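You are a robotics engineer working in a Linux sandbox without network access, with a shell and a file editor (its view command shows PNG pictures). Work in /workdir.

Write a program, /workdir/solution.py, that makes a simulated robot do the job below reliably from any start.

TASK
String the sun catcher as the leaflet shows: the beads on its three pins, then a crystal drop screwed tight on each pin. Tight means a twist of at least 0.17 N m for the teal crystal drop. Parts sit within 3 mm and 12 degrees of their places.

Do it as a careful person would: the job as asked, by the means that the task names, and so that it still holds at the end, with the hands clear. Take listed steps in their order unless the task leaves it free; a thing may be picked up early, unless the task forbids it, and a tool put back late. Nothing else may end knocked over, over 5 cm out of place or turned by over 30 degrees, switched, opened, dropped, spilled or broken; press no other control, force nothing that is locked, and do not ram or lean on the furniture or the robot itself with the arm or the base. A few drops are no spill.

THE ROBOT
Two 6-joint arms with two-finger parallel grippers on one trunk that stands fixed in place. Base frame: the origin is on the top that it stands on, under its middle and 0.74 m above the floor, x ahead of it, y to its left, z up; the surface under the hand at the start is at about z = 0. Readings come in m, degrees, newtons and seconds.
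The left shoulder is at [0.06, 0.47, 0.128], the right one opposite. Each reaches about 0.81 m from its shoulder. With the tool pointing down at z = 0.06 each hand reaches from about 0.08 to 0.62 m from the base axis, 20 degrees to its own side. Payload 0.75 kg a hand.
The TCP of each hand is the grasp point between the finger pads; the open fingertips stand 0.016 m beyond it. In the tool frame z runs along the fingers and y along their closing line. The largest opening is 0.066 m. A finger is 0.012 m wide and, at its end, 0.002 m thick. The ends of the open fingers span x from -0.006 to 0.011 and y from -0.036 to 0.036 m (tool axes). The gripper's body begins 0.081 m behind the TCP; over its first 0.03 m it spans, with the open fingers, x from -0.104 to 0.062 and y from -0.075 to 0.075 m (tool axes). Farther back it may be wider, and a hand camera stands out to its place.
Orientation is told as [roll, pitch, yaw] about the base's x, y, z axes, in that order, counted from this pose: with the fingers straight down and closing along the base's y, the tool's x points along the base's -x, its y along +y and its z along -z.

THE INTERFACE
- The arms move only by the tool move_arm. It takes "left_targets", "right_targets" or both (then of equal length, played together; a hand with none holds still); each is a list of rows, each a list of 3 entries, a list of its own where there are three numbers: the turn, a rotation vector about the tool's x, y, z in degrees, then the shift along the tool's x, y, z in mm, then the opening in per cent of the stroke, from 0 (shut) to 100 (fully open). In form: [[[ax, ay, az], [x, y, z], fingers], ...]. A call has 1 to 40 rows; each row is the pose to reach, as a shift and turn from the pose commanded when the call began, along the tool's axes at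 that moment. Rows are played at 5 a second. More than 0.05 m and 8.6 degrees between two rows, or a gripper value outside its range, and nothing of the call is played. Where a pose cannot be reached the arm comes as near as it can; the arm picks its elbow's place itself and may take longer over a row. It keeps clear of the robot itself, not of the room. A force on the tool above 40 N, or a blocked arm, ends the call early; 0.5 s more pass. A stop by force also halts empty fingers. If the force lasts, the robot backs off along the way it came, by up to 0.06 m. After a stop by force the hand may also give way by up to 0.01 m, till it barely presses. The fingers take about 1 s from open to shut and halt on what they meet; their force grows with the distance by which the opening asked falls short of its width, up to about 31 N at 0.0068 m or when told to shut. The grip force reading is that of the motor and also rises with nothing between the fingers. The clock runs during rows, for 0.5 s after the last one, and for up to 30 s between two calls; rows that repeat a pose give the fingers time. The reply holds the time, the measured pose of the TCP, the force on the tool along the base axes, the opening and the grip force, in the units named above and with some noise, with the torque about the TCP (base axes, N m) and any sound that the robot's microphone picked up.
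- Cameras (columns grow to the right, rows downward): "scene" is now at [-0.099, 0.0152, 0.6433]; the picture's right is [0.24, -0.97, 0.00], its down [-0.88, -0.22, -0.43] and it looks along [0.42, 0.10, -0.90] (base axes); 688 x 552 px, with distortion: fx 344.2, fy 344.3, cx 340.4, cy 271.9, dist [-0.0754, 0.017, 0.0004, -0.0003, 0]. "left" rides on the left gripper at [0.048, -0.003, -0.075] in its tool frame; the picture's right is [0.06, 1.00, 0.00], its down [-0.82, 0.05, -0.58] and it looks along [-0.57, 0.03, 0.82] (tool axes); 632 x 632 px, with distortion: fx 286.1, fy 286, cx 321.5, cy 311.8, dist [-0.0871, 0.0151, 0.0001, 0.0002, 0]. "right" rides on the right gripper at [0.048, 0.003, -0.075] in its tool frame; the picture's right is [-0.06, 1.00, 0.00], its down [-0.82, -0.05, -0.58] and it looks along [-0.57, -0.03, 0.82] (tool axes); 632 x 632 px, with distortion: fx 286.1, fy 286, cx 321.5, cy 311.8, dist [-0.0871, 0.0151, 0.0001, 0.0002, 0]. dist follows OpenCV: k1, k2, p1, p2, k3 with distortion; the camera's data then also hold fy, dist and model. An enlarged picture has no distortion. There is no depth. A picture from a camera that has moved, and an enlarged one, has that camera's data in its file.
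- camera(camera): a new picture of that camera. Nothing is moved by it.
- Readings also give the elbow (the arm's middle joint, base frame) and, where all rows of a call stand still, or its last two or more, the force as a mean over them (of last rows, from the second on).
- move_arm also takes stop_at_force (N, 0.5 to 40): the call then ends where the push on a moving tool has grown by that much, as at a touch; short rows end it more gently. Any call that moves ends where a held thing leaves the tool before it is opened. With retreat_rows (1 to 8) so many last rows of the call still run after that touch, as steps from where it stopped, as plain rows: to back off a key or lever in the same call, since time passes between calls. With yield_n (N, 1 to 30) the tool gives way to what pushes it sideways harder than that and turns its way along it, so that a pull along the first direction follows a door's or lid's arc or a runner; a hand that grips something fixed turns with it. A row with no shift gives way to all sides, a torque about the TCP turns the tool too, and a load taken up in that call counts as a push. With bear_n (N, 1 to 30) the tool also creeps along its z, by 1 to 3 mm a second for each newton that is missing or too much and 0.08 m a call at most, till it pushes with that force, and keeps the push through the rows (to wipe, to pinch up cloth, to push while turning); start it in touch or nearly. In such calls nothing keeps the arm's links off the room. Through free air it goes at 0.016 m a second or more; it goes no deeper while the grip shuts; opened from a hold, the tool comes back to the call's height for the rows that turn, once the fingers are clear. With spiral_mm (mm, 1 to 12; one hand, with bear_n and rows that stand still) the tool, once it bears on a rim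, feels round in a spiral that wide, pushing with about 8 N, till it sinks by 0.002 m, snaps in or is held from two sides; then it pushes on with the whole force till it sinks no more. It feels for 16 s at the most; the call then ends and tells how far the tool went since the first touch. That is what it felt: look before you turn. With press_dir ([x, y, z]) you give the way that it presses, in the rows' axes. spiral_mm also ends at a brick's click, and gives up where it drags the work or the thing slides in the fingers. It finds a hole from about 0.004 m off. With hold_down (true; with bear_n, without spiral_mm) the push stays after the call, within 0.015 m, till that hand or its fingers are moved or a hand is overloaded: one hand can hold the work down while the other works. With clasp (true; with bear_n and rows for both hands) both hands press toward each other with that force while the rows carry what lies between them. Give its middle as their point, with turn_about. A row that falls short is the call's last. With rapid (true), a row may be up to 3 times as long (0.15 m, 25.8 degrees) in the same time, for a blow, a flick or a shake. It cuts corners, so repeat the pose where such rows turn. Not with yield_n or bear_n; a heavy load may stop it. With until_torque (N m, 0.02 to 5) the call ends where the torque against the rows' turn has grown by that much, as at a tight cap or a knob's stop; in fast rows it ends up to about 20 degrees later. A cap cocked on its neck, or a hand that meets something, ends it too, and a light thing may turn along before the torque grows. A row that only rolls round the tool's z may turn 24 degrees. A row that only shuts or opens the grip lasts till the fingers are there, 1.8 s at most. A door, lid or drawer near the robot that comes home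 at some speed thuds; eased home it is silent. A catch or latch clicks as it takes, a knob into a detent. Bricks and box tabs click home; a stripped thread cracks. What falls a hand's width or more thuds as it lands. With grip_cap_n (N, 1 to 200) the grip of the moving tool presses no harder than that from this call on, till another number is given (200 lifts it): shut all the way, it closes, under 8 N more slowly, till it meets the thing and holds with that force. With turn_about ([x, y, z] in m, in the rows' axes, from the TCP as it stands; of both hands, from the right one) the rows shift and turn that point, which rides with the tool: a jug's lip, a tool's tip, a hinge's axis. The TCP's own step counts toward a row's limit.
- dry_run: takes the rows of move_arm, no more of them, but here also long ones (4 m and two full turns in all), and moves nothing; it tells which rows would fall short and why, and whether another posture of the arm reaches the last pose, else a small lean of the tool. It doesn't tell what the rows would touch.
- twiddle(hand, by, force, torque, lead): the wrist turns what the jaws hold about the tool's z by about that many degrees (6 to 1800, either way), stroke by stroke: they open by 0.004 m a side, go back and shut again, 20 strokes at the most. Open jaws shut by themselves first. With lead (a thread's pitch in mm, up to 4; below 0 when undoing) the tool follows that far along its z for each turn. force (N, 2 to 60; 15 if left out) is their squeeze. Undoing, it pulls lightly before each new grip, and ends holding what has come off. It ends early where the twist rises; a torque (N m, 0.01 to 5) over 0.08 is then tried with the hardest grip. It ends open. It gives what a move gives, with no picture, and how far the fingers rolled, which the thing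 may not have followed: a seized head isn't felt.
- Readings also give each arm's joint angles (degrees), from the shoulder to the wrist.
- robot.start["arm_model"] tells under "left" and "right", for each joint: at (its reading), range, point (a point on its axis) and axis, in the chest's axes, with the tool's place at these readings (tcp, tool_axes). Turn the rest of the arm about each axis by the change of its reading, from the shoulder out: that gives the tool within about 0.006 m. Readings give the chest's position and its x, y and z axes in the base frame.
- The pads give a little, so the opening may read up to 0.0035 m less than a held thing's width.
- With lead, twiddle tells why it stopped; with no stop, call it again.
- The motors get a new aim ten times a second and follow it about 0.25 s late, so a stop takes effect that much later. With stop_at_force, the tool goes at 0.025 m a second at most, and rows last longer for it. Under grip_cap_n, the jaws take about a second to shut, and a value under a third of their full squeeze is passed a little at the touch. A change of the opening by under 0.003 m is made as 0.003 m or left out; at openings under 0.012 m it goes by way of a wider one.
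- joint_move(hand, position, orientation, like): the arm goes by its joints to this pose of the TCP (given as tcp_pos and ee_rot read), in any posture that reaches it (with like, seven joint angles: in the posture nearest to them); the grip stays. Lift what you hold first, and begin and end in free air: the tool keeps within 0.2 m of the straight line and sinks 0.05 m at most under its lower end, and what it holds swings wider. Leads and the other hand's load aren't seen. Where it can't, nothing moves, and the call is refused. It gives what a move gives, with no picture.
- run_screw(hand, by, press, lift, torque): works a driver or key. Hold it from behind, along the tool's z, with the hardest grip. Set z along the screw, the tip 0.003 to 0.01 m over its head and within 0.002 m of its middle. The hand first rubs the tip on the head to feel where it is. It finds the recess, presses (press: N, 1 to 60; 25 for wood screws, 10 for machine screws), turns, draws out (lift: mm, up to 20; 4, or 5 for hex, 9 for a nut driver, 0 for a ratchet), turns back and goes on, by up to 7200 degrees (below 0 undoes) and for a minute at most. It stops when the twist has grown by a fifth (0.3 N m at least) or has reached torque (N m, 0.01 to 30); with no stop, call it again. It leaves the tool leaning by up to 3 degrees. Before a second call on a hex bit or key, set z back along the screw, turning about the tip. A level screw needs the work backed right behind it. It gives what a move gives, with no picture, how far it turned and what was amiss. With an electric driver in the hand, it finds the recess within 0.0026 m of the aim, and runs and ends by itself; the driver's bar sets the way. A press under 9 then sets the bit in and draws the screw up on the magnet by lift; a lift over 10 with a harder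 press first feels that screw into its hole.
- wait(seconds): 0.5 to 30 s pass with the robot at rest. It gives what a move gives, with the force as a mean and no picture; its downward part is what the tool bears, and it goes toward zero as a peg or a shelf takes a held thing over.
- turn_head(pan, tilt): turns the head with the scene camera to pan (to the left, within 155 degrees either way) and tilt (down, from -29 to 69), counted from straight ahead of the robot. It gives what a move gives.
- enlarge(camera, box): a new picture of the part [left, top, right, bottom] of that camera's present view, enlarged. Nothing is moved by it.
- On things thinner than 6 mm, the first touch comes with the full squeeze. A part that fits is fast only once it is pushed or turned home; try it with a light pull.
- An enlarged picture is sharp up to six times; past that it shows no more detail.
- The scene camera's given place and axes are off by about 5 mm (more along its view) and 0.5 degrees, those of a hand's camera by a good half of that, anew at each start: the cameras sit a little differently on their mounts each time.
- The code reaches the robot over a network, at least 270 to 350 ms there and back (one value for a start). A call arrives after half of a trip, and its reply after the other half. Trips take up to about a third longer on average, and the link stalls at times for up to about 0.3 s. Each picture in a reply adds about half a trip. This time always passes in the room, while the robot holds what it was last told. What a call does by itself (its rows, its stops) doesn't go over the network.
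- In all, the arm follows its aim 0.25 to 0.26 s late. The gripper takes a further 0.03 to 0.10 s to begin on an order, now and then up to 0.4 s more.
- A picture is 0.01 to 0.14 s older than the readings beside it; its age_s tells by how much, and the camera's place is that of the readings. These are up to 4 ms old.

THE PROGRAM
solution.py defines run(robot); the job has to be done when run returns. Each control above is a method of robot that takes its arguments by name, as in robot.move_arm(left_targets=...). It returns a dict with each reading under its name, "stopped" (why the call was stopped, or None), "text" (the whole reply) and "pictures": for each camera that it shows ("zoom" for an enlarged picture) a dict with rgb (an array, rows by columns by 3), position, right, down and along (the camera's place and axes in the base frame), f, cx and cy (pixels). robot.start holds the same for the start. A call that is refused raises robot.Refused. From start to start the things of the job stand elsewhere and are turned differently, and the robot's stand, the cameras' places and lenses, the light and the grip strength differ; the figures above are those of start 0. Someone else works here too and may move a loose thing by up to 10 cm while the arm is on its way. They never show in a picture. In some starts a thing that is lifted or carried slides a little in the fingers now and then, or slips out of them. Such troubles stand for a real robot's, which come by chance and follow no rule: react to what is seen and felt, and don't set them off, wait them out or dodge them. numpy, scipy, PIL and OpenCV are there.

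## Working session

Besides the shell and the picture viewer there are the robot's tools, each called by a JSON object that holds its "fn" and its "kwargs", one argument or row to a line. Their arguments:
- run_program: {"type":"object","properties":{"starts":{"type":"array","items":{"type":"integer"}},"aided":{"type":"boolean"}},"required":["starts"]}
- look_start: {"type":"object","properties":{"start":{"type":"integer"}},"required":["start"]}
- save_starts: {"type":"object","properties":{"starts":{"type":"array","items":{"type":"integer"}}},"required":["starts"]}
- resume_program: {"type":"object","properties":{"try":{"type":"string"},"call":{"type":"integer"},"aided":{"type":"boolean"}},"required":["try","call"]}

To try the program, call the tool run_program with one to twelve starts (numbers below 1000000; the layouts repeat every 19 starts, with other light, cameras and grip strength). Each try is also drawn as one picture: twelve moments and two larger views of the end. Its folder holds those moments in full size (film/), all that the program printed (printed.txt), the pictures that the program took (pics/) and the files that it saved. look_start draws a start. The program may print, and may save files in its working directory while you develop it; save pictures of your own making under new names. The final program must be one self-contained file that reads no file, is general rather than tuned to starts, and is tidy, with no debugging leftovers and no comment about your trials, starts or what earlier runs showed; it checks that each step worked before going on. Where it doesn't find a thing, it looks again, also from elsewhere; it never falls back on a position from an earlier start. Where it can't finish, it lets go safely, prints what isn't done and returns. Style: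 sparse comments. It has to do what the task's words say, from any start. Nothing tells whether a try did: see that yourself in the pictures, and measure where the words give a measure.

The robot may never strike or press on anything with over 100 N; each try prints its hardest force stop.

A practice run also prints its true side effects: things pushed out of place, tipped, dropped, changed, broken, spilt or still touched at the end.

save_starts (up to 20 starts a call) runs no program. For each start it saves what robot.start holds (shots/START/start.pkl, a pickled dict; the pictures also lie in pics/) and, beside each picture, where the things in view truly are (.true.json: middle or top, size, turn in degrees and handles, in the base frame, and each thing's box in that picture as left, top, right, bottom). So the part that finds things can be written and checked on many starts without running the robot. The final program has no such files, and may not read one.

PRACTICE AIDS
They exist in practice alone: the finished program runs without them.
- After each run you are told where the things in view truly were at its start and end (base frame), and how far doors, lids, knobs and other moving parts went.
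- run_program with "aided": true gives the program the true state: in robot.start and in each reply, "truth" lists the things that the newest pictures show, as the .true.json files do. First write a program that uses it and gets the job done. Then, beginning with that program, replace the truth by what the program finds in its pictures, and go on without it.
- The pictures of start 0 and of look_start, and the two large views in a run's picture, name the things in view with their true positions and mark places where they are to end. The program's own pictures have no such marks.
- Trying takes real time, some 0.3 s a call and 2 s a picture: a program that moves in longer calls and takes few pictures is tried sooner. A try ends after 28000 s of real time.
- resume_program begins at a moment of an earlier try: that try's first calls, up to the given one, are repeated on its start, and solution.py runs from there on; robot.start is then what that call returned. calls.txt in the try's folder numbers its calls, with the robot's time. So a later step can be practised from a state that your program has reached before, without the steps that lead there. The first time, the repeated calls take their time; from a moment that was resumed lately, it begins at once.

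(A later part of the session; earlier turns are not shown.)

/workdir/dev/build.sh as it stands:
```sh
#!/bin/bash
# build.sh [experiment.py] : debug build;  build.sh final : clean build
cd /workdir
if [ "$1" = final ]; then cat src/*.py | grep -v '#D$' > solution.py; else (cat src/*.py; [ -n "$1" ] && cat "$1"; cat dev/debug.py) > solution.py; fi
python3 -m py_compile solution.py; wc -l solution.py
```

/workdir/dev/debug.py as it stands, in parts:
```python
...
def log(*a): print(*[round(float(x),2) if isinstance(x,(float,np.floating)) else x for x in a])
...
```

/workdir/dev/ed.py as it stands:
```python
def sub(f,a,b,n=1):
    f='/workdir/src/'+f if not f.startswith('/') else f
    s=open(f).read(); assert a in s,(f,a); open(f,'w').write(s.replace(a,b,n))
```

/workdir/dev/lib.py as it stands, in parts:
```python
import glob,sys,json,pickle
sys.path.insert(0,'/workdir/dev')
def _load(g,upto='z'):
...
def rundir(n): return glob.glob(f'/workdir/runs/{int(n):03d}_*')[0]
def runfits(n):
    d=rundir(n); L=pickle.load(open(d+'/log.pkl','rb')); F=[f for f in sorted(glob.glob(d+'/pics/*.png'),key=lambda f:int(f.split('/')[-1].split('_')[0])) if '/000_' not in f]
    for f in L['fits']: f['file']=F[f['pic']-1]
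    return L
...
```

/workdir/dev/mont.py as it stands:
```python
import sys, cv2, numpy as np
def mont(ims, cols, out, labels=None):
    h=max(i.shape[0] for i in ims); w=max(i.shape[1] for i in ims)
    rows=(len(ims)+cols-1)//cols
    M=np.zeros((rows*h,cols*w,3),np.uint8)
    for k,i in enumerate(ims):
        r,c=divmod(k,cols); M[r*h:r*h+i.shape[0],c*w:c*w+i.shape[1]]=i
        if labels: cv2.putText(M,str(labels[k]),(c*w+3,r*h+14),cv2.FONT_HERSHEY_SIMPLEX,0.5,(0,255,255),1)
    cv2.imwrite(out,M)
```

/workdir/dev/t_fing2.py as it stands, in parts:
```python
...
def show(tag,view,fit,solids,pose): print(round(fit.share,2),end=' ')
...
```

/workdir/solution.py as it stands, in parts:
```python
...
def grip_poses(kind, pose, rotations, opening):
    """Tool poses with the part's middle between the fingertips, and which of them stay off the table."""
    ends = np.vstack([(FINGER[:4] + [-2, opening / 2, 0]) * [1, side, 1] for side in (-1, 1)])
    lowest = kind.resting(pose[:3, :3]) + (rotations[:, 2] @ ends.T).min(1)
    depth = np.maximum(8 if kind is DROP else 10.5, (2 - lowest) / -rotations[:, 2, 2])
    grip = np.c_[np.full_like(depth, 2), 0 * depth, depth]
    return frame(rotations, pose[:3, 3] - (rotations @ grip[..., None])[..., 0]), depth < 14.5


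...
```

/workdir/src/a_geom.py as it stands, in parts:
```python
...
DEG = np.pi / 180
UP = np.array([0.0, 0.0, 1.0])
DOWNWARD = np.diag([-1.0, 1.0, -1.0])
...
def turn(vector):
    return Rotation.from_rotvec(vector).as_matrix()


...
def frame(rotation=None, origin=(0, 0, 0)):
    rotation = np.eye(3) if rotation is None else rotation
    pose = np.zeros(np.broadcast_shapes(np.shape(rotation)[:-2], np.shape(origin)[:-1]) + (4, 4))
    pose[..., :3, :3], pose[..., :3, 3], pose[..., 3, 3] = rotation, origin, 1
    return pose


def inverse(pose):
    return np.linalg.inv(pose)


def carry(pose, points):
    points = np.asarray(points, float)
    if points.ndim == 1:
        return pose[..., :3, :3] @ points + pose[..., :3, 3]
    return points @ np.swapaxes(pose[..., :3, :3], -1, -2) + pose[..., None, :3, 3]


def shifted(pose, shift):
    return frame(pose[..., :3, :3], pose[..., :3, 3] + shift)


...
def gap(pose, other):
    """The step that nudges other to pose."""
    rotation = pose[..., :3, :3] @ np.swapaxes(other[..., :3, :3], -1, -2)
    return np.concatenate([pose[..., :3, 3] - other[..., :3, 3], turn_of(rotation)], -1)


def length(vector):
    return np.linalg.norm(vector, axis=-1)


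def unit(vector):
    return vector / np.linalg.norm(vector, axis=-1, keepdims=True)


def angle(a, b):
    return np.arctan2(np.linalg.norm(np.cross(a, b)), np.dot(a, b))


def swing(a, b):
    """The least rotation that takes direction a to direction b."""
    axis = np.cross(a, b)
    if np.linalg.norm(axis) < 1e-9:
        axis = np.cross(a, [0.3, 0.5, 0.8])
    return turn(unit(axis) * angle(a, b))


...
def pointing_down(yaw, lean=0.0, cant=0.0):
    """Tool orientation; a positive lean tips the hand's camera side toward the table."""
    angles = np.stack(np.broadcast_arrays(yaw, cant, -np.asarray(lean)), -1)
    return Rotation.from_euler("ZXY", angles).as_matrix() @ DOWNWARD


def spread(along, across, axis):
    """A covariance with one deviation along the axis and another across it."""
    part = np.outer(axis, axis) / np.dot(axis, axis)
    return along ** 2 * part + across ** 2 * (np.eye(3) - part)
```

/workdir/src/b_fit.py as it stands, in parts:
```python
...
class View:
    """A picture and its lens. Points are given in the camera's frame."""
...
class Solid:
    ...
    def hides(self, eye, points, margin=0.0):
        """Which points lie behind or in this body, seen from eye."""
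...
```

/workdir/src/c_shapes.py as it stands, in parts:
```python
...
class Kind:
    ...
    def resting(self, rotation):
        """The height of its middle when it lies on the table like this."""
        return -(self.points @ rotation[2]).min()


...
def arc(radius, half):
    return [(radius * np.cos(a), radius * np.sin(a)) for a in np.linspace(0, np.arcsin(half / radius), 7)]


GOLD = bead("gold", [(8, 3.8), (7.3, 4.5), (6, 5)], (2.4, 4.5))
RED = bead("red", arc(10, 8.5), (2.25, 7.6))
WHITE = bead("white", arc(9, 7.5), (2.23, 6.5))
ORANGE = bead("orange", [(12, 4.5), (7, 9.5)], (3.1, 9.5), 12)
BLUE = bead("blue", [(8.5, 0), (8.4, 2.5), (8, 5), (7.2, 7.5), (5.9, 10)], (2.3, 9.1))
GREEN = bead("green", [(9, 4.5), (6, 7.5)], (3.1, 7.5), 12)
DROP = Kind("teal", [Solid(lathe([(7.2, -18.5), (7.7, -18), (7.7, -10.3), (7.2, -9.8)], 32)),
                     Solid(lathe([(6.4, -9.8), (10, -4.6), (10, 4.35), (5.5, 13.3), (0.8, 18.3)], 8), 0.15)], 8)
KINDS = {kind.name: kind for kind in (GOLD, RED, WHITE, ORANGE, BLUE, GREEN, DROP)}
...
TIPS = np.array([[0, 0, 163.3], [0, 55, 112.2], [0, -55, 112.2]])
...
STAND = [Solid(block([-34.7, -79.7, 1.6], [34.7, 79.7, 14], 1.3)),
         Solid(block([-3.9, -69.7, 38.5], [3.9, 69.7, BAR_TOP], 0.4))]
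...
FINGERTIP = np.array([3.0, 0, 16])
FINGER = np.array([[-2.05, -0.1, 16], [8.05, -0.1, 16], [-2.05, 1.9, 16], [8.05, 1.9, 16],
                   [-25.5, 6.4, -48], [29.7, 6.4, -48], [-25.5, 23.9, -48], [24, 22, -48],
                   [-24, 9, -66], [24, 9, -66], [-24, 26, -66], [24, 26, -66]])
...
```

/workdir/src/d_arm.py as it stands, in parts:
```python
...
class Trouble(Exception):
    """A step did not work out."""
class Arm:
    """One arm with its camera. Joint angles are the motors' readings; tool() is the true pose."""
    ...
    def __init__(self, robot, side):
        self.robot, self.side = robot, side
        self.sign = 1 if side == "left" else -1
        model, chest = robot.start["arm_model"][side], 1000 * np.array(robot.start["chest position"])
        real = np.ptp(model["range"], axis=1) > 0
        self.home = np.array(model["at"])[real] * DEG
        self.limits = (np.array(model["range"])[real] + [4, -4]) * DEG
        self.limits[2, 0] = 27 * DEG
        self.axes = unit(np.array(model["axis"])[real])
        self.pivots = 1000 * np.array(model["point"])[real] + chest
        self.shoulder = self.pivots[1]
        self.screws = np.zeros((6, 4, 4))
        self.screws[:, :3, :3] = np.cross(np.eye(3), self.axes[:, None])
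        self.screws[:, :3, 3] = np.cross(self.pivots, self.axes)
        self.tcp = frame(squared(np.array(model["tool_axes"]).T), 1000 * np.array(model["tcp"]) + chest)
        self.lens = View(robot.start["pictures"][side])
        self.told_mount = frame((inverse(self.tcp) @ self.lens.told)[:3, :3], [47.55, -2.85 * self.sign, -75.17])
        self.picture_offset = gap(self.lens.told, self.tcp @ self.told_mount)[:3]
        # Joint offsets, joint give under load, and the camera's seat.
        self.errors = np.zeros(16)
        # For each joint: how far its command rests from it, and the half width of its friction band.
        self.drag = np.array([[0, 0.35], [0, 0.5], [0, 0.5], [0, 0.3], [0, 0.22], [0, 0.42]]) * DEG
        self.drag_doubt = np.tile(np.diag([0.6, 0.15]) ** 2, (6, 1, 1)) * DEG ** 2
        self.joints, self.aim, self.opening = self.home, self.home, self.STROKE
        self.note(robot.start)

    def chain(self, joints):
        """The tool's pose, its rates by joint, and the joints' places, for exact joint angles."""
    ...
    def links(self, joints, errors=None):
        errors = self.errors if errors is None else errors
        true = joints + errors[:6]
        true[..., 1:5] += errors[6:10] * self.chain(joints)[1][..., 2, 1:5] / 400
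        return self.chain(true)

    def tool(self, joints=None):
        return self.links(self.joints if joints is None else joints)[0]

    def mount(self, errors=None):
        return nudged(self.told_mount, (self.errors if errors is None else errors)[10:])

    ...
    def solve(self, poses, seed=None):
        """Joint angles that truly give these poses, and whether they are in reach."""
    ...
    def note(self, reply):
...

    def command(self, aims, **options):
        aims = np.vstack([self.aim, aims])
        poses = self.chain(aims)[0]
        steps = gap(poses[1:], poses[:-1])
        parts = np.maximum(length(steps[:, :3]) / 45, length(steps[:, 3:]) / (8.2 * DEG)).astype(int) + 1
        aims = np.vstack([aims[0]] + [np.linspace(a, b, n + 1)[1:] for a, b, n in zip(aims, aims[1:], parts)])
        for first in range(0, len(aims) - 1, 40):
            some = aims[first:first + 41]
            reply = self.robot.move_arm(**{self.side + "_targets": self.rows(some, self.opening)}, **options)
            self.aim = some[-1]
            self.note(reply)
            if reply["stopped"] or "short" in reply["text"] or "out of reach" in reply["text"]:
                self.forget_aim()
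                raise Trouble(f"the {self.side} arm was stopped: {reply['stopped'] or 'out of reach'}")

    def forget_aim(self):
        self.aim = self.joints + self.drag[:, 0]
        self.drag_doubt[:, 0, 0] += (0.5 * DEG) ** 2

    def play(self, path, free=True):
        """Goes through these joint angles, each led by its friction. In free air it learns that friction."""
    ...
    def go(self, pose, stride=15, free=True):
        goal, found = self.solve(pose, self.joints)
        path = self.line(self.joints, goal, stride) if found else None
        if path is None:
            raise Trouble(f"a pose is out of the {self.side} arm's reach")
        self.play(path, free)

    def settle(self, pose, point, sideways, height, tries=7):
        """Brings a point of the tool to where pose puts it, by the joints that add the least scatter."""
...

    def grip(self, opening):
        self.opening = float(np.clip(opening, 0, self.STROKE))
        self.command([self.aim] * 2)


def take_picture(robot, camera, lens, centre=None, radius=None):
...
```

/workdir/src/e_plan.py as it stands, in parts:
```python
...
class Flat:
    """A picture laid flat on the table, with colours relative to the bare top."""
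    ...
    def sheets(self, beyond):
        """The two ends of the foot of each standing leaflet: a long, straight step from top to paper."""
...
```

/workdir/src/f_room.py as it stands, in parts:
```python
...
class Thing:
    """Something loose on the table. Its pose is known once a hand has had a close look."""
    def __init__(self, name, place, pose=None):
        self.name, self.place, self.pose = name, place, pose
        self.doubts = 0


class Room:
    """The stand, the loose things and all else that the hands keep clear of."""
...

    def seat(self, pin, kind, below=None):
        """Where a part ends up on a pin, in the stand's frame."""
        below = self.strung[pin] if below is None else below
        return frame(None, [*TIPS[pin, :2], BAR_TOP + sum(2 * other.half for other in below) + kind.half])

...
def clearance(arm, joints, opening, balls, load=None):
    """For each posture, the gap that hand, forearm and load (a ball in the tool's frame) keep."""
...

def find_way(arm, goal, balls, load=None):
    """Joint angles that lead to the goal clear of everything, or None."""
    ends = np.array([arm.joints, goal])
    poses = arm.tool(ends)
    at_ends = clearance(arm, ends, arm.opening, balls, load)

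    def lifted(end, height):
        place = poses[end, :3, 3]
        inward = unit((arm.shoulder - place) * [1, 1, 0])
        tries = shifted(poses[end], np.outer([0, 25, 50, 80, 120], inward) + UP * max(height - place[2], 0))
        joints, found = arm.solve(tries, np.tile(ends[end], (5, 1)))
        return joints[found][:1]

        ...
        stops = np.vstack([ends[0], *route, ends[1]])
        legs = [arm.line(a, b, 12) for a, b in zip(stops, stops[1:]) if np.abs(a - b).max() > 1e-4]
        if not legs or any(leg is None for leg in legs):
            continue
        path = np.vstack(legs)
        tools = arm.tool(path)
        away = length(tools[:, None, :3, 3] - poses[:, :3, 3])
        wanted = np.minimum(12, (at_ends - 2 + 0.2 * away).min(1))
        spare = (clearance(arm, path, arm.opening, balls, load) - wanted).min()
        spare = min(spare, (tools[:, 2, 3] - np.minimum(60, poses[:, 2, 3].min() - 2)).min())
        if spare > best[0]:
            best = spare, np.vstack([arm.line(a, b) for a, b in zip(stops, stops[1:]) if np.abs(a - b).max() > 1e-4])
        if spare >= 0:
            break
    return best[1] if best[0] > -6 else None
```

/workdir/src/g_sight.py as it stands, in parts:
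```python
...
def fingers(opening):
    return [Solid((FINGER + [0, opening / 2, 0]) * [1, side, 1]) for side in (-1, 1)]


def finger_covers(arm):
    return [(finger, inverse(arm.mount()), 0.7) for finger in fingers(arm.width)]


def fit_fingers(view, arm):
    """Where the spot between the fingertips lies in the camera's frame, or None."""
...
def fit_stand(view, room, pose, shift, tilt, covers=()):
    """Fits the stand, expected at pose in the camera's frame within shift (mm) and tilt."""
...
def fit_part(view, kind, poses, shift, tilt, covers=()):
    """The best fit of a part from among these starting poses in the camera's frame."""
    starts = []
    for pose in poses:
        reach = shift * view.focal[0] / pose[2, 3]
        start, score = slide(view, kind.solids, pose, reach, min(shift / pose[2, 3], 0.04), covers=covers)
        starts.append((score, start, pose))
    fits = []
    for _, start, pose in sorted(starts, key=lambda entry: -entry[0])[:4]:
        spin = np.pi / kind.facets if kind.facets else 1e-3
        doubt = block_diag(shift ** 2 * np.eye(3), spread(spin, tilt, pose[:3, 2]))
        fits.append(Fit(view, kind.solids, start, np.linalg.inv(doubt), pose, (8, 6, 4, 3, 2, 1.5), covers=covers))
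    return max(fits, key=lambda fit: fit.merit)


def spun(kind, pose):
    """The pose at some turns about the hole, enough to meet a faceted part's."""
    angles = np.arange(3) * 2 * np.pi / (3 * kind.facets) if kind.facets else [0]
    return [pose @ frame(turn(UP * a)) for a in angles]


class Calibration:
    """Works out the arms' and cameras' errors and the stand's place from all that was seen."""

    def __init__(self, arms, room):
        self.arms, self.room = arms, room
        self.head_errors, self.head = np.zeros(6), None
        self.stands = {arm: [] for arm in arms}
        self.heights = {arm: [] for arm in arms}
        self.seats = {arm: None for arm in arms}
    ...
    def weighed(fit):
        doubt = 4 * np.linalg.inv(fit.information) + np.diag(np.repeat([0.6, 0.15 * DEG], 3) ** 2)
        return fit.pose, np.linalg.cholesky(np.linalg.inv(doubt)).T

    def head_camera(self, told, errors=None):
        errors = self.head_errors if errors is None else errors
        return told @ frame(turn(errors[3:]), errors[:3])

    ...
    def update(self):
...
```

```bash
cd /workdir; python3 - <<'E'
import sys; sys.path.insert(0,'dev')
from ed import sub
sub('c_shapes.py','(6, 5)], (2.4, 4.5))','(6, 5)], (2.36, 4.3))')
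sub('c_shapes.py','arc(10, 8.5), (2.25, 7.6)','arc(10.42, 8.5), (2.3, 8)')
sub('c_shapes.py','arc(9, 7.5), (2.23, 6.5)','arc(9.5, 7.5), (2.32, 6.8)')
sub('c_shapes.py','[(8.5, 0), (8.4, 2.5), (8, 5), (7.2, 7.5), (5.9, 10)], (2.3, 9.1)','[(8.42, 0), (7.66, 7.8), (6, 10)], (2.17, 9.2)')
sub('d_arm.py','''        self.joints, self.aim, self.opening = self.home, self.home, self.STROKE
''','''        self.joints, self.aim, self.opening = self.home, self.home, self.STROKE
        # What the hand holds, and its pose in the tool's frame.
        self.kind = self.held = None
''')
sub('d_arm.py','''    def command(self, aims, **options):''','''    def reaches(self, path):
        """Whether the robot itself allows this way."""
        some = path[np.unique(np.linspace(0, len(path) - 1, 36).round().astype(int))] + self.drag[:, 0]
        rows = self.rows(np.vstack([self.aim, some]), self.opening)
        try:
            text = self.robot.dry_run(**{self.side + "_targets": rows})["text"]
            if "fall short" in text: log("dry", text[:400])  #D
            return "fall short" not in text
        except self.robot.Refused:
            return True

    def command(self, aims, **options):''')
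sub('d_arm.py','''    def grip(self, opening):''','''    def lift(self, height):
        self.go(shifted(self.tool(), height * UP))

    def dip(self, depth):
        """Sinks by the shoulder alone, so that friction holds the other joints still."""
        lever = self.links(self.joints)[1][2, 1]
        self.play(self.joints - np.outer(np.linspace(0, depth / lever, 5)[1:], np.eye(6)[1]), free=False)

    def load(self):
        return None if self.kind is None else np.r_[self.held[:3, 3], self.kind.bulk]

    def grip(self, opening):''')
sub('f_room.py','at_ends = clearance(arm, ends, arm.opening, balls, load)','at_ends = clearance(arm, ends, opening, balls, load)')
sub('f_room.py','clearance(arm, path, arm.opening, balls, load)','clearance(arm, path, opening, balls, load)')
sub('f_room.py','''def find_way(arm, goal, balls, load=None):
    """Joint angles that lead to the goal clear of everything, or None."""
    ends = np.array([arm.joints, goal])
''','''def find_way(arm, goal, balls):
    """Joint angles that lead to the goal clear of everything, or None."""
    ends, opening, load = np.array([arm.joints, goal]), max(arm.opening, arm.width), arm.load()
''')
sub('f_room.py','''        self.doubts = 0
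''','''        self.misses, self.tried = 0, []
''')
sub('g_sight.py','''    for _, start, pose in sorted(starts, key=lambda entry: -entry[0])[:4]:''','''    for _, start, pose in sorted(starts, key=lambda entry: -entry[0])[:4 + len(poses) // 6]:''')
sub('g_sight.py','''class Calibration:''','''def tumbled(kind):
    """Orientations in which a part may have come to lie."""
    tilts = (0, 90) if kind is DROP else (0, 25, 48, 70, 90)
    rotations = [turn(UP * heading) @ turn([0, tilt * DEG, 0]) for tilt in tilts
                 for heading in np.linspace(0, 2 * np.pi, int(1 + 19 * np.sin(tilt * DEG)), endpoint=False)]
    return np.array(rotations) @ turn(UP * np.pi / (kind.facets or 1))


def convincing(fit, kind):
    return fit.share > 0.6 and (kind is DROP or fit.rim_share > 0.4 or fit.merit > 1.2)


class Calibration:''')
E
cat > src/h_job.py <<'E'

# ---------------------------------------------------------------- getting about and looking

def grid(*axes):
    return [axis.ravel() for axis in np.meshgrid(*axes)]


def tilt_of(pose):
    return angle(pose[:3, 2], UP)


class Bench:
    """Both arms at the table: moves them clear of things and keeps the map of it."""

    def __init__(self, robot):
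        self.robot, self.room = robot, Room()
        self.left, self.right = self.arms = Arm(robot, "left"), Arm(robot, "right")
        self.calibration = Calibration(self.arms, self.room)
        self.head_lens = View(robot.start["pictures"]["scene"])
        self.parked, self.calibrated = set(), set()

    def follow(self, arm, goal):
        path = find_way(arm, goal, self.room.balls())
        if path is None or not arm.reaches(path):
            raise Trouble(f"the {arm.side} arm has no clear way")
        arm.play(path)

    def park(self, arm):
        if arm not in self.parked:
            self.follow(arm, arm.solve(frame(DOWNWARD, [250, 480 * arm.sign, 230]))[0])
            self.parked.add(arm)

    def travel(self, arm, goal):
        self.park(self.right if arm is self.left else self.left)
        self.parked.discard(arm)
        self.follow(arm, goal)

    def rate(self, arm, poses, opening, balls, load=None):
        """Joint angles for the poses, and a cost that is infinite where one is out of reach or not clear."""
        joints, found = arm.solve(poses)
        cost = np.full(len(poses), np.inf)
        for some in np.array_split(np.flatnonzero(found), found.sum() // 200 + 1):
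            if len(some):
                spare = clearance(arm, joints[some], opening, balls, load)
                cost[some] = np.where(spare > 0, (np.maximum(12 - spare, 0) / 6) ** 2, np.inf)
        return joints, cost + np.maximum(np.abs(joints[:, 5]) - 150 * DEG, 0) / (10 * DEG)

    def survey(self):
        """Maps the table from the head's camera."""
        for arm in self.arms:
            self.park(arm)
        view = take_picture(self.robot, "scene", self.head_lens)
        if self.room.stand is None:
            self.find_stand(view)
        camera = self.calibration.head_camera(view.told)
        flat = Flat(view, camera)
        self.room.feet = flat.sheets(self.room.stand[0, 3] + 50)
        screens = self.room.screens()
        hidden = [thing for thing in self.room.things if not thing.misses
                  and any(screen.hides(flat.eye, thing.place[None], 6)[0] for screen in screens)]
        seen = self.room.recognise(flat.spots(screens))
        self.room.things = seen + [thing for thing in hidden if thing not in seen]
        log("map", self.room.stand[:2, 3], " ".join(f"{t.name}:{t.place[0]:.0f},{t.place[1]:.0f}" for t in self.room.things))  #D

    def find_stand(self, overview):
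        for guess in Flat(overview, overview.told).plates():
            view = take_picture(self.robot, "scene", self.head_lens, carry(inverse(overview.told) @ guess, 60 * UP), 110)
            fit = fit_stand(view, self.room, inverse(view.told) @ guess, 10, 1.5 * DEG)
            show("head", view, fit, STAND, inverse(view.told) @ guess)  #D
            if fit:
                self.room.stand = guess
                self.calibration.head = (view.told, *Calibration.weighed(fit))
                self.calibration.update()
                return
        raise Trouble("the stand is not in sight")

    def sight_stand(self, arm, shift, tilt):
        """The stand's pose as the arm sees it now, or None; the look also goes into the calibration."""
        view = arm.look(carry(inverse(arm.camera(arm.joints)) @ self.room.stand, 70 * UP), 90 + 2 * shift)
        guess, covers = inverse(arm.camera(view.joints)) @ self.room.stand, finger_covers(arm)
        if arm.kind:
            covers += [(solid, inverse(arm.mount()) @ arm.held, 1) for solid in arm.kind.solids]
        fit = fit_stand(view, self.room, guess, shift, tilt, covers)
        show("stand", view, fit, STAND, guess)  #D
        if not fit:
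            return None
        self.calibration.stands[arm].append((view.joints, *Calibration.weighed(fit)))
        self.calibration.update()
        return arm.camera(view.joints) @ fit.pose

    def glimpse_stand(self, arm):
        """A rough first calibration from the outline of the stand's plate."""
        view = arm.look()
        camera = arm.camera(view.joints)
        plates = [pose for pose in Flat(view, camera).plates() if length((pose - self.room.stand)[:3, 3]) < 110]
        if plates:
            pose = inverse(camera) @ plates[0]
            doubt = block_diag(spread(40, 4, pose[:3, 3]), spread(1.5 * DEG, 20 * DEG, pose[:3, 2]))
            self.calibration.stands[arm] = [(view.joints, pose, np.linalg.cholesky(np.linalg.inv(doubt)).T)]
            self.calibration.update()
        return bool(plates)

    def calibrate(self, arm):
        """Looks at the fingertips, and at the stand from postures as unlike as may be."""
        yaw, lean, cant, away = grid(np.arange(12) * 30 * DEG, np.array([-20, 0, 25]) * DEG,
                                     np.array([-25, 0, 25]) * DEG, [185, 260])
        rotations = pointing_down(yaw, lean, cant)
        poses = frame(rotations, carry(self.room.stand, 50 * UP) - rotations[:, :, 2] * away[:, None])
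        joints, cost = self.rate(arm, poses, arm.opening, self.room.balls() + [0, 0, 0, 12])
        plainness = away / 100 + np.abs(lean) + np.abs(cant) + np.abs(joints[:, 5]) / 5
        joints = joints[cost < 1][np.argsort(plainness[cost < 1])]
        visited, seen = [], 0
        while seen < (6 if arm is self.left else 4) and len(visited) < min(12, len(joints)):
            apart = [length((joints - other) * [1, 1, 1, 1, 1, 0.4]) for other in visited]
            visited.append(joints[np.min(apart, axis=0).argmax() if apart else 0])
            try:
                self.travel(arm, visited[-1])
            except Trouble:
                continue
            if self.calibration.seats[arm] is None:
                self.calibration.seats[arm] = fit_fingers(arm.look(carry(inverse(arm.mount()), FINGERTIP), 42), arm)
            if seen or self.glimpse_stand(arm):
                seen += self.sight_stand(arm, *((6, 2 * DEG) if seen < 3 else (3, 0.8 * DEG))) is not None
                if seen == 1:
                    del self.calibration.stands[arm][:-1]
        log("cal", arm.side, seen, len(visited), arm.errors[:10] / DEG, arm.errors[10:13], arm.errors[13:] / DEG, self.room.stand[:2, 3], "t", arm.time)  #D
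        if seen < 3 or self.calibration.seats[arm] is None:
            raise Trouble(f"the {arm.side} hand's camera does not make out the stand")
        self.calibrated.add(arm)

    def inspect(self, arm, thing):
        """Finds a thing again under the hand and measures how it lies. False if it is not there."""
        kind, view = KINDS[thing.name], arm.look()
        camera = arm.camera(view.joints)
        spots = [spot for spot in Flat(view, camera).spots(self.room.screens()) if length(spot[1] - thing.place) < 70]
        alike = sorted((place for name, place in spots if name == thing.name), key=lambda p: length(p - thing.place))
        place = alike[0] if alike and length(alike[0] - thing.place) < 25 else thing.place
        self.room.things += [other for other in self.room.recognise(spots)
                             if other not in self.room.things and length(other.place - place) > 22]
        view = arm.look(carry(inverse(camera), place), kind.bulk + 7)

        def fitted(rotations, tilt):
            heights = np.array([kind.resting(rotation) for rotation in rotations])
            centres = place + np.outer(heights - place[2], camera[:3, 3] - place) / (camera[2, 3] - place[2])
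            return fit_part(view, kind, inverse(camera) @ frame(rotations, centres), 7, tilt, finger_covers(arm))

        fit = fitted(np.array(spun(kind, np.eye(4) if thing.pose is None else thing.pose))[:, :3, :3], 3 * DEG)
        if not convincing(fit, kind) or kind is DROP and thing.pose is None:
            fit = max(fit, fitted(tumbled(kind), 12 * DEG), key=lambda fit: fit.merit)
        show(kind.name, view, fit, kind.solids, inverse(camera) @ frame(None, place))  #D
        pose = camera @ fit.pose
        height = kind.resting(pose[:3, :3])
        if fit.share < 0.55 or abs(pose[2, 3] - height) > 9:
            return False
        self.calibration.heights[arm].append((view.joints, fit.pose, height))
        self.calibration.update()
        thing.pose = arm.camera(view.joints) @ fit.pose
        thing.place = thing.pose[:3, 3]
        log(" at", thing.place, "dz", pose[2, 3] - height, "tilt", tilt_of(thing.pose) / DEG)  #D
        return True

    def sight_held(self, arm):
        """Measures anew how the part sits in the fingers."""
        kind, guess = arm.kind, inverse(arm.mount()) @ arm.held
        if arm.width < kind.width - 7:
            raise Trouble(f"the {kind.name} part is not in the hand")
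        view = arm.look(guess[:3, 3], kind.bulk + 5)
        fit = fit_part(view, kind, spun(kind, guess), 4, 6 * DEG, finger_covers(arm))
        if not convincing(fit, kind):
            rolled = frame(turn(np.outer(np.arange(-6, 7) * 12 * DEG, [0, 1, 0])) @ arm.held[:3, :3], arm.held[:3, 3])
            wider = fit_part(view, kind, inverse(arm.mount()) @ rolled, 8, 10 * DEG, finger_covers(arm))
            fit = max(fit, wider, key=lambda fit: fit.merit)
        show(kind.name, view, fit, kind.solids, guess)  #D
        if fit.share < 0.45:
            raise Trouble(f"the {kind.name} part is not made out in the hand")
        arm.held = arm.mount() @ fit.pose
        if kind is not DROP and arm.held[2, 2] > 0:
            arm.held = arm.held @ frame(DOWNWARD)
        log(" held", arm.held[:3, 3], np.degrees(arm.held[:2, 2]), "width", arm.width)  #D

    def sight_seat(self, pin, kind):
        """Whether such a part is seen in its place on the pin."""
        arm, seat = self.left, self.room.stand @ self.room.seat(pin, kind)
        view = arm.look(carry(inverse(arm.camera(arm.joints)), seat[:3, 3]), kind.bulk + 5)
        guess = inverse(arm.camera(view.joints)) @ seat
        fit = fit_part(view, kind, spun(kind, guess), 3, 4 * DEG, finger_covers(arm))
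        show("seat " + kind.name, view, fit, kind.solids, guess)  #D
        off, ray = gap(fit.pose, guess)[:3], unit(guess[:3, 3])
        log(" seat", (arm.camera(view.joints) @ fit.pose)[:3, 3] - seat[:3, 3])  #D
        return fit.share > 0.55 and length(np.cross(off, ray)) < 2.5 and abs(off @ ray) < 7
E
cat > src/i_job.py <<'E'

# ---------------------------------------------------------------- the job

HOVER = 36.0
STEEPEST = 49 * DEG


def grip_poses(kind, pose, rotations, opening):
    """Tool poses with the part's middle between the fingertips, and which of them stay off the table."""
    upright_drop = kind is DROP and tilt_of(pose) < 15 * DEG
    ahead, least = (0, 7) if upright_drop else (2, 10.5)
    ends = np.vstack([(FINGER[:4] + [-ahead, opening / 2, 0]) * [1, side, 1] for side in (-1, 1)])
    lowest = kind.resting(pose[:3, :3]) + (rotations[:, 2] @ ends.T).min(1)
    depth = np.maximum(least, (2 - lowest) / -rotations[:, 2, 2])
    grip = np.c_[np.full_like(depth, ahead), 0 * depth, depth]
    return frame(rotations, pose[:3, 3] - (rotations @ grip[..., None])[..., 0]), depth < 14.5


def levelled(up, yaws):
    """Tool orientations that bring this direction of the tool upright."""
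    return turn(np.outer(yaws, UP)) @ swing(DOWNWARD @ up, UP) @ DOWNWARD


def stops_left(arm, kind, axis):
    """How often a part must be put down again if its axis lies like this in the tool's frame."""
    if kind is not DROP:
        axis = axis * np.where(axis[..., 2:] > 0, -1, 1)
    slant = np.arccos(np.clip(-axis[..., 2], -1, 1))
    usable = slant < 5 * DEG if kind is DROP else (slant < 26 * DEG) & (axis[..., 0] < 0.2)
    return np.where(usable & (arm.side == "left"), 0, np.where(slant < STEEPEST, 1, 2))


class Job(Bench):
    STOP_COST = 12

    # -- picking up and putting down

    def grasps(self, arm, thing, pose):
        """Ways to grip a part that lies at pose: the tool's poses, the postures to look from, the costs."""
        kind = KINDS[thing.name]
        if min(tilt_of(pose), np.pi - tilt_of(pose)) < 12 * DEG:
            count = kind.facets or 24
            headings = np.arctan2(pose[1, 0], pose[0, 0]) + (np.arange(count) + 0.5) * 2 * np.pi / count
        else:
            headings = np.arctan2(pose[1, 2], pose[0, 2]) + np.array([0, np.pi])
        yaw, lean = grid(headings, np.array([-46, -42, -34, -22, -10, 0, 10, 17, 24, 34, 44, 48]) * DEG)
        rotations = pointing_down(yaw, lean)
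        opening, balls = kind.width + 16, self.room.balls(thing)
        poses, clear = grip_poses(kind, pose, rotations, opening)
        cost = self.rate(arm, poses, opening, balls)[1]
        looks, more = self.rate(arm, shifted(poses, HOVER * UP), opening, balls)
        cost += more / 2 + np.abs(lean) / (10 * DEG) + np.abs(looks[:, 5] - arm.joints[5]) / (120 * DEG)
        cost += self.STOP_COST * stops_left(arm, kind, pose[:3, 2] @ rotations)
        for tried in thing.tried:
            cost += 6 * (np.abs(looks - tried).max(1) < 20 * DEG)
        return poses, looks, np.where(clear, cost, np.inf)

    def best_grasp(self, thing):
        pose = frame(None, [*thing.place[:2], KINDS[thing.name].half]) if thing.pose is None else thing.pose
        options = []
        for arm in self.arms:
            poses, looks, cost = self.grasps(arm, thing, pose)
            best = cost.argmin()
            options.append((cost[best], arm, poses[best], looks[best]))
            if cost[best] < self.STOP_COST:
                break
        cost, arm, pose, look = min(options, key=lambda option: option[0])
        log("plan", thing.name, thing.place, arm.side, cost, look / DEG, "t", arm.time)  #D
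        if cost == np.inf:
            raise Trouble(f"neither hand can get at a {thing.name} part")
        return arm, pose, look

    def pick(self, thing):
        """Takes the thing up and returns the arm that holds it."""
        kind, looker = KINDS[thing.name], None
        for looks in range(5):
            arm, pose, look = self.best_grasp(thing)
            off = gap(arm.tool(look), arm.tool())
            if looker is arm and (looks > 2 or length(off[:3]) < 12 and length(off[3:]) < 25 * DEG):
                break
            if arm not in self.calibrated:
                self.calibrate(arm)
                continue
            arm.opening = kind.width + 16
            thing.tried.append(look)
            self.travel(arm, look)
            if not self.inspect(arm, thing):
                thing.misses += 1
                raise Trouble(f"a {kind.name} part is not where it was seen")
            thing.tried.pop()
            looker = arm
        else:
            raise Trouble(f"no grip on a {kind.name} part suits")
        thing.tried.append(look)
        point = carry(inverse(pose), thing.place)
        if length(off[3:]) > 25 * DEG:
            self.travel(arm, look)
        if not arm.reaches(arm.solve(pose, look)[0][None]):
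            raise Trouble(f"the robot's body is in the way of a {kind.name} part")
        arm.go(shifted(pose, 14 * UP))
        arm.settle(shifted(pose, 12 * UP), point, 1.5, 3, 3)
        arm.go(shifted(pose, 3 * UP))
        ok = arm.settle(pose, point, 0.7 if kind is DROP else 1.2, 0.9, 5)
        held = inverse(arm.tool()) @ thing.pose
        log(" take", ok, held[:3, 3], "t", arm.time)  #D
        held[1, 3] = 0
        arm.grip(0)
        self.room.things.remove(thing)
        arm.kind, arm.held, self.rested = kind, held, thing.pose[2, :3]
        arm.go(shifted(pose, HOVER * UP))
        self.sight_held(arm)
        return arm

    def put_down(self, arm):
        """Puts the held part on a free spot where the left hand can take it well, upright if may be."""
        kind, balls = arm.kind, self.room.balls()
        upright = angle(arm.held[:3, 2], -UP) < STEEPEST + 4 * DEG
        x, y = grid(np.arange(100, 420, 30.0), np.arange(-60, 360, 30.0))
        spots = np.c_[x, y, 0 * x + 10]
        room = (length(spots[:, None] - balls[:, :3]) - balls[:, 3]).min(1)
        detour = length(spots - arm.tool()[:3, 3]) / 150 + np.maximum(length(spots - self.left.shoulder) - 450, 0) / 60
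        spot_cost = np.where(room > 28, detour + np.maximum(60 - room, 0) / 10, np.inf)
        spot, yaw = grid(np.argsort(spot_cost)[:70], np.arange(12) * 30 * DEG)

        def placed(spots, yaws):
            rotations = levelled(arm.held[:3, :3] @ (UP if upright else self.rested), yaws)
            height = kind.resting(rotations[0] @ arm.held[:3, :3])
            return frame(rotations, spots * [1, 1, 0] + height * UP - rotations @ arm.held[:3, 3])

        poses = placed(spots[spot], yaw)
        cost = spot_cost[spot] + self.rate(arm, poses, kind.width + 14, balls)[1]
        hovers, more = self.rate(arm, shifted(poses, HOVER * UP), kind.width + 14, balls)
        cost += more + np.abs(hovers - arm.joints).sum(1) / (200 * DEG)
        for best in np.argsort(cost)[:min(40, np.isfinite(cost).sum())]:
            thing = Thing(kind.name, spots[spot[best]], poses[best] @ arm.held)
            if self.grasps(self.left, thing, thing.pose)[2].min() < (3 if upright else self.STOP_COST + 8):
                break
        else:
            raise Trouble(f"there is no place to put the {kind.name} part")
        log("put", kind.name, upright, thing.place, cost[best], hovers[best] / DEG)  #D
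        self.travel(arm, hovers[best])
        self.sight_held(arm)
        pose = placed(thing.place[None], yaw[best:best + 1])[0]
        arm.go(shifted(pose, 6 * UP))
        arm.settle(shifted(pose, 4 * UP), arm.held[:3, 3], 3, 1.5, 3)
        arm.go(shifted(pose, -1.5 * UP), 2, free=False)
        thing.pose = arm.tool() @ arm.held
        thing.place = thing.pose[:3, 3]
        log(" down", arm.tool()[:3, 3] - pose[:3, 3], tilt_of(thing.pose) / DEG, arm.force)  #D
        self.let_go(arm, kind.width + 14)
        self.room.things.append(thing)
        arm.go(shifted(pose, HOVER * UP))
        return thing

    def let_go(self, arm, opening):
        arm.grip(opening)
        arm.kind = arm.held = None

    def choose(self, kind):
        things = [thing for thing in self.room.things if thing.name == kind.name and thing.misses < 3]
        if not things:
            raise Trouble(f"no {kind.name} part is in sight")
        middle = (self.room.stand[:3, 3] + self.left.shoulder) / 2
        return min(things, key=lambda thing: length(thing.place - middle) + 100 * (thing.misses + len(thing.tried)))

    def fetch(self, kind):
        """Gets a part into the left hand in a grip that suits the pins."""
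        thing = self.choose(kind)
        for _ in range(5):
            arm = self.pick(thing)
            if stops_left(arm, kind, arm.held[:3, 2]) == 0:
                return
            thing = self.put_down(arm)
        raise Trouble(f"the {kind.name} part does not come to sit well in the hand")

    # -- at the pins

    def mouth(self):
        """The held part's lower opening, in the tool's frame."""
        return carry(self.left.held, -self.left.kind.half * UP)

    def over(self, tip, yaws, height):
        rotations = levelled(self.left.held[:3, 2], np.atleast_1d(yaws))
        poses = frame(rotations, tip + height * UP - rotations @ self.mouth())
        return poses if np.ndim(yaws) else poses[0]

    def approach(self, pin, liked):
        """Carries the part over the pin, at a yaw near the liked one, and returns that yaw."""
        arm, tip = self.left, carry(self.room.stand, TIPS[pin])
        yaws, balls = np.arange(-18, 18) * 10 * DEG, self.room.balls(pin=pin)
        joints, cost = self.rate(arm, self.over(tip, yaws, 18), arm.width, balls)
        cost += self.rate(arm, self.over(tip, yaws, -22), arm.kind.width + 12, balls)[1]
        cost += np.abs(yaws - liked) / (30 * DEG)
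        log("approach", pin, yaws[cost.argmin()] / DEG, cost.min(), "t", arm.time)  #D
        if cost.min() == np.inf:
            raise Trouble("the pin is out of reach")
        self.travel(arm, joints[cost.argmin()])
        return yaws[cost.argmin()]

    def line_up(self, pin, yaw):
        """Brings the part's opening just over the pin's tip, and returns where that tip is."""
        arm = self.left
        self.sight_held(arm)
        arm.settle(self.over(carry(self.room.stand, TIPS[pin]), yaw, 16), self.mouth(), 2, 3, 2)
        stand = self.sight_stand(arm, 2, 0.5 * DEG)
        if stand is None:
            raise Trouble("the stand is not made out")
        tip = carry(stand, TIPS[pin])
        log(" tip", tip, tip - carry(self.room.stand, TIPS[pin]))  #D
        arm.go(self.over(tip, yaw, 5))
        self.sight_held(arm)
        outward = (tip - arm.shoulder) * [1, 1, 0]
        drift = 4 * (tip - arm.shoulder)[2] * outward / length(outward) ** 2
        ok = arm.settle(self.over(tip - drift, yaw, 3.2), self.mouth(), 0.45, 1.5)
        log(" settled", ok, carry(arm.tool(), self.mouth()) - tip, "t", arm.time, arm.force)  #D
        return tip

    def off_tip(self, tip):
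        """How far the part's opening is beside the pin, and how far over its tip."""
        off = carry(self.left.tool(), self.mouth()) - tip
        log(" off", off, self.left.force)  #D
        return length(off[:2]), off[2]

    def string(self, pin):
        arm, kind = self.left, self.left.kind
        yaw = self.approach(pin, np.array([-55, -65, 65])[pin] * DEG)
        for _ in range(4):
            tip = self.line_up(pin, yaw)
            arm.dip(self.off_tip(tip)[1] + 7)
            self.sight_held(arm)
            beside, above = self.off_tip(tip)
            if beside < 3 and above < -3.5:
                break
            arm.go(self.over(tip, yaw, 16))
        else:
            raise Trouble(f"the {kind.name} bead does not go on its pin")
        depth = min(50 if pin == 0 else 22, TIPS[pin, 2] - self.room.seat(pin, kind)[2, 3] + kind.half - 3)
        clear = self.over(tip, yaw, 18)
        arm.go(self.over(tip, yaw, -depth), 6, free=False)
        self.off_tip(tip)  #D
        self.let_go(arm, kind.width + 12)
        arm.go(clear)
        if not self.sight_seat(pin, kind):
            log("SEAT NOT SEEN")  #D
        self.room.strung[pin].append(kind)
E
python3 - <<'E'
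import sys; sys.path.insert(0,'/workdir/dev')
from ed import sub
sub('f_room.py','''    def seat(self, pin, kind, below=None):''','''    def recognise(self, spots):
        """The things for these spots: those known at such a place already, else new ones."""
        things = []
        for name, place in spots:
            if -20 < place[0] < 590 and -480 < place[1] < 560:
                known = [thing for thing in self.things if thing.name == name and length(thing.place - place) < 16]
                if known and known[0].pose is None:
                    known[0].place = place
                things.append(known[0] if known else Thing(name, place))
        return things

    def seat(self, pin, kind, below=None):''')
E
cat > dev/exp4.py <<'E'

def run(robot):
    job=Job(robot)
    robot.turn_head(pan=5,tilt=60)
    job.survey()
    job.calibrate(job.left); job.room.things=[]; job.survey()
    job.fetch(DROP)
    a=job.left
    yaw=job.approach(1,-65*DEG)
    tip=job.line_up(1,yaw)
    a.dip(job.off_tip(tip)[1]+4); job.sight_held(a); job.off_tip(tip)
    def tell(r):
        a.note(r); print([l for l in r['text'].split('\n') if not any(k in l for k in ('right_','chest','head pan','elbow'))], r['stopped']); print(a.tool()[:3,3]-tip)
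    tell(robot.wait(seconds=0.5))
    tell(robot.twiddle(hand='left',by=360,force=15,torque=0.22,lead=1))
    a.forget_aim(); job.sight_seat(1,DROP) if 0 else None
    for k in range(3):
        a.look(carry(inverse(a.mount()),[0,0,10]),25)
        tell(robot.twiddle(hand='left',by=720,force=15,torque=0.22,lead=1))
    a.look(carry(inverse(a.mount()),[0,0,10]),25)
    a.forget_aim(); a.opening=40; a.kind=None; a.grip(40); a.lift(45)
    a.look(carry(inverse(a.camera(a.joints)),tip),35)
    print(a.robot.camera(camera='scene')['truth'] if 0 else '')
E
dev/build.sh dev/exp4.py
```

```text
1460 solution.py
```

{"fn": "run_program", "kwargs": {
  "starts": [1],
  "aided": true
}}

```text
start 1: the program ran to its end; ended at 59 s after 37 calls; force stops 0; side effects: none; picture: runs/010_start1/film.png
truly, at the start (base frame, m): gold spacer bead middle [0.134, 0.33, 0.005], turned 146.0 degrees; blue barrel bead middle [0.245, 0.445, 0.01], turned -98.0 degrees; white pearl bead middle [0.35, 0.069, 0.008], turned 117.0 degrees; green faceted bead middle [0.343, 0.362, 0.008], turned 62.0 degrees; gold spacer bead middle [0.085, -0.049, 0.005], turned 123.0 degrees; red round bead middle [0.047, 0.119, 0.009], turned -114.0 degrees; white pearl bead middle [0.21, -0.077, 0.008], turned 59.0 degrees; orange faceted bead middle [0.2, 0.227, 0.01], turned -168.0 degrees; white pearl bead middle [0.331, 0.197, 0.008], turned -52.0 degrees; blue barrel bead middle [0.24, -0.141, 0.01], turned 47.0 degrees; green faceted bead middle [0.286, -0.104, 0.008], turned -169.0 degrees; gold spacer bead middle [0.241, -0.031, 0.005], turned -81.0 degrees; blue barrel bead middle [0.384, 0.145, 0.01], turned -99.0 degrees; white pearl bead middle [0.305, 0.097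, 0.008], turned -89.0 degrees; green faceted bead middle [0.225, 0.267, 0.008], turned 73.0 degrees; teal crystal drop middle [0.154, -0.145, 0.01], turned 22.0 degrees
truly, at the end (base frame, m): gold spacer bead middle [0.134, 0.33, 0.005], turned 146.0 degrees; blue barrel bead middle [0.245, 0.445, 0.01], turned -98.0 degrees; white pearl bead middle [0.35, 0.069, 0.008], turned 117.0 degrees; green faceted bead middle [0.343, 0.362, 0.008], turned 62.0 degrees; gold spacer bead middle [0.085, -0.049, 0.005], turned 123.0 degrees; red round bead middle [0.047, 0.119, 0.009], turned -114.0 degrees; white pearl bead middle [0.21, -0.077, 0.008], turned 59.0 degrees; orange faceted bead middle [0.2, 0.227, 0.01], turned -168.0 degrees; white pearl bead middle [0.331, 0.197, 0.008], turned -52.0 degrees; blue barrel bead middle [0.24, -0.141, 0.01], turned 47.0 degrees; green faceted bead middle [0.286, -0.104, 0.008], turned -169.0 degrees; gold spacer bead middle [0.241, -0.031, 0.005], turned -81.0 degrees; blue barrel bead middle [0.384, 0.145, 0.01], turned -99.0 degrees; white pearl bead middle [0.305, 0.097, 0.008], turned -89.0 degrees; green faceted bead middle [0.225, 0.267, 0.008], turned 73.0 degrees; teal crystal drop middle [0.154, -0.145, 0.01], turned 22.0 degrees
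```

```bash
cd /workdir; cat > dev/p.sh <<'E'
#!/bin/bash
# p.sh RUN [from [to]]
d=$(ls -d /workdir/runs/$(printf %03d $1)_*); grep -v '^\s*$' $d/printed.txt | cut -c1-${W:-230} | sed -n "${2:-1},${3:-\$}p"
E
chmod +x dev/p.sh; W=600 dev/p.sh 10
```

```text
  # 1 head sh 0.93 rim 0.00 m 0.85 n 534 [1.1 1.8 4. ] [ 0.2  0.5 -0.1]
map [230.5 108. ] teal:279,361 teal:226,372 teal:149,-146 red:303,-369 red:44,120 orange:230,-470 orange:198,228 orange:185,-308 green:341,362 green:283,-105 green:223,268 green:186,-365 blue:385,145 blue:246,447 blue:239,-142 purple:303,-305 purple:290,-15 purple:246,-309 purple:182,-16 gold:238,-32 gold:131,329 gold:81,-48 white:351,69 white:332,198 white:306,98 white:248,-370 white:209,-77 black:340,239
  # 2 fingers sh 0.76 rim 0.00 m 0.75 n 203 [-1.2 -0.3  2. ] [ 0.2 -0.1  0.5]
  # 3 stand sh 0.90 rim 0.00 m 0.85 n 479 [ 0.1 -0.   0.2] [0.6 0.2 0.5]
  # 4 stand sh 0.89 rim 0.00 m 0.85 n 558 [ 0.3  0.8 -0.4] [-0.1  0.2 -0.1]
  # 5 stand sh 0.98 rim 0.00 m 0.93 n 628 [-0.1 -1.8  1.2] [ 0.5 -0.  -0.2]
  # 6 stand sh 0.78 rim 0.00 m 0.66 n 500 [ 0.2  3.8 -4.5] [-0.7 -1.5 -0. ]
dry left hand would fall short: row 18, 19, 20, 21, 22, 23, 24, 25, 26, 27, 28, 29, 30, 31, 32, 33, 34, 35, 36 (row 18: joint 6 at its end (1 is at the shoulder); short by 0.004 m and 172.0 degrees; another posture of the arm reaches the last pose)
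dry left hand would fall short: row 21, 22, 23, 24, 25, 26, 27, 28, 29, 30, 31, 32, 33, 34, 35, 36 (row 21: joint 6 at its end (1 is at the shoulder); short by 0.002 m and 157.0 degrees; another posture of the arm reaches the last pose)
  # 7 stand sh 0.91 rim 0.00 m 0.82 n 611 [ 0.7  0.1 -3. ] [ 1.3 -0.   0.5]
dry left hand would fall short: row 23, 24, 25, 26, 27, 28, 29, 30, 31, 32, 33, 34, 35, 36 (row 23: joint 6 at its end (1 is at the shoulder); short by 0.003 m and 132.0 degrees; another posture of the arm reaches the last pose)
  # 8 stand sh 0.98 rim 0.00 m 0.92 n 650 [ 0.8 -1.3  2. ] [ 0.1  0.  -0.1]
cal left 6 9 [-0.4  0.2  0.3  3.  -0.9  3.7  0.3  0.   1.  -0. ] [ 1.2  1.3 -1.8] [ 0.2 -0.1 -0. ] [233.9 104.4] t 48.0
map [233.9 104.4] teal:285,357 teal:232,368 teal:150,-149 red:303,-373 red:48,117 orange:203,224 orange:185,-312 green:346,358 green:285,-108 green:228,264 green:186,-369 blue:389,141 blue:251,443 blue:240,-146 purple:304,-309 purple:293,-19 purple:247,-313 purple:185,-19 gold:241,-35 gold:136,326 gold:83,-51 white:354,64 white:336,194 white:310,94 white:248,-374 white:211,-80 black:344,235
plan teal [231.6 368.2   8. ] left 0.1 [ 31.1 -20.4 144.3  -2.9  56.7   4.4] t 53.0
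  # 9 teal sh 0.50 rim 0.00 m 0.53 n 226 [-2.7 -2.8 -0.9] [ 86.   -4.6 -35.3]
Traceback (most recent call last):
  File "solution.py", line 1457, in run
    try: _run(robot)
         ~~~~^^^^^^^
  File "solution.py", line 1415, in run
    job.fetch(DROP)
    ~~~~~~~~~^^^^^^
  File "solution.py", line 1333, in fetch
    arm = self.pick(thing)
  File "solution.py", line 1252, in pick
    raise Trouble(f"a {kind.name} part is not where it was seen")
<run_path>.Trouble: a teal part is not where it was seen
```

```bash
cd /workdir; python3 - <<'E'
import sys; sys.path.insert(0,'dev')
from lib import *
L=runfits(10); f=L['fits'][8]
mont([cv2.imread(rundir(10)+'/fit009.jpg'),cv2.imread(f['file'])],2,'view/a.png')
E
```

```text
(no output)
```

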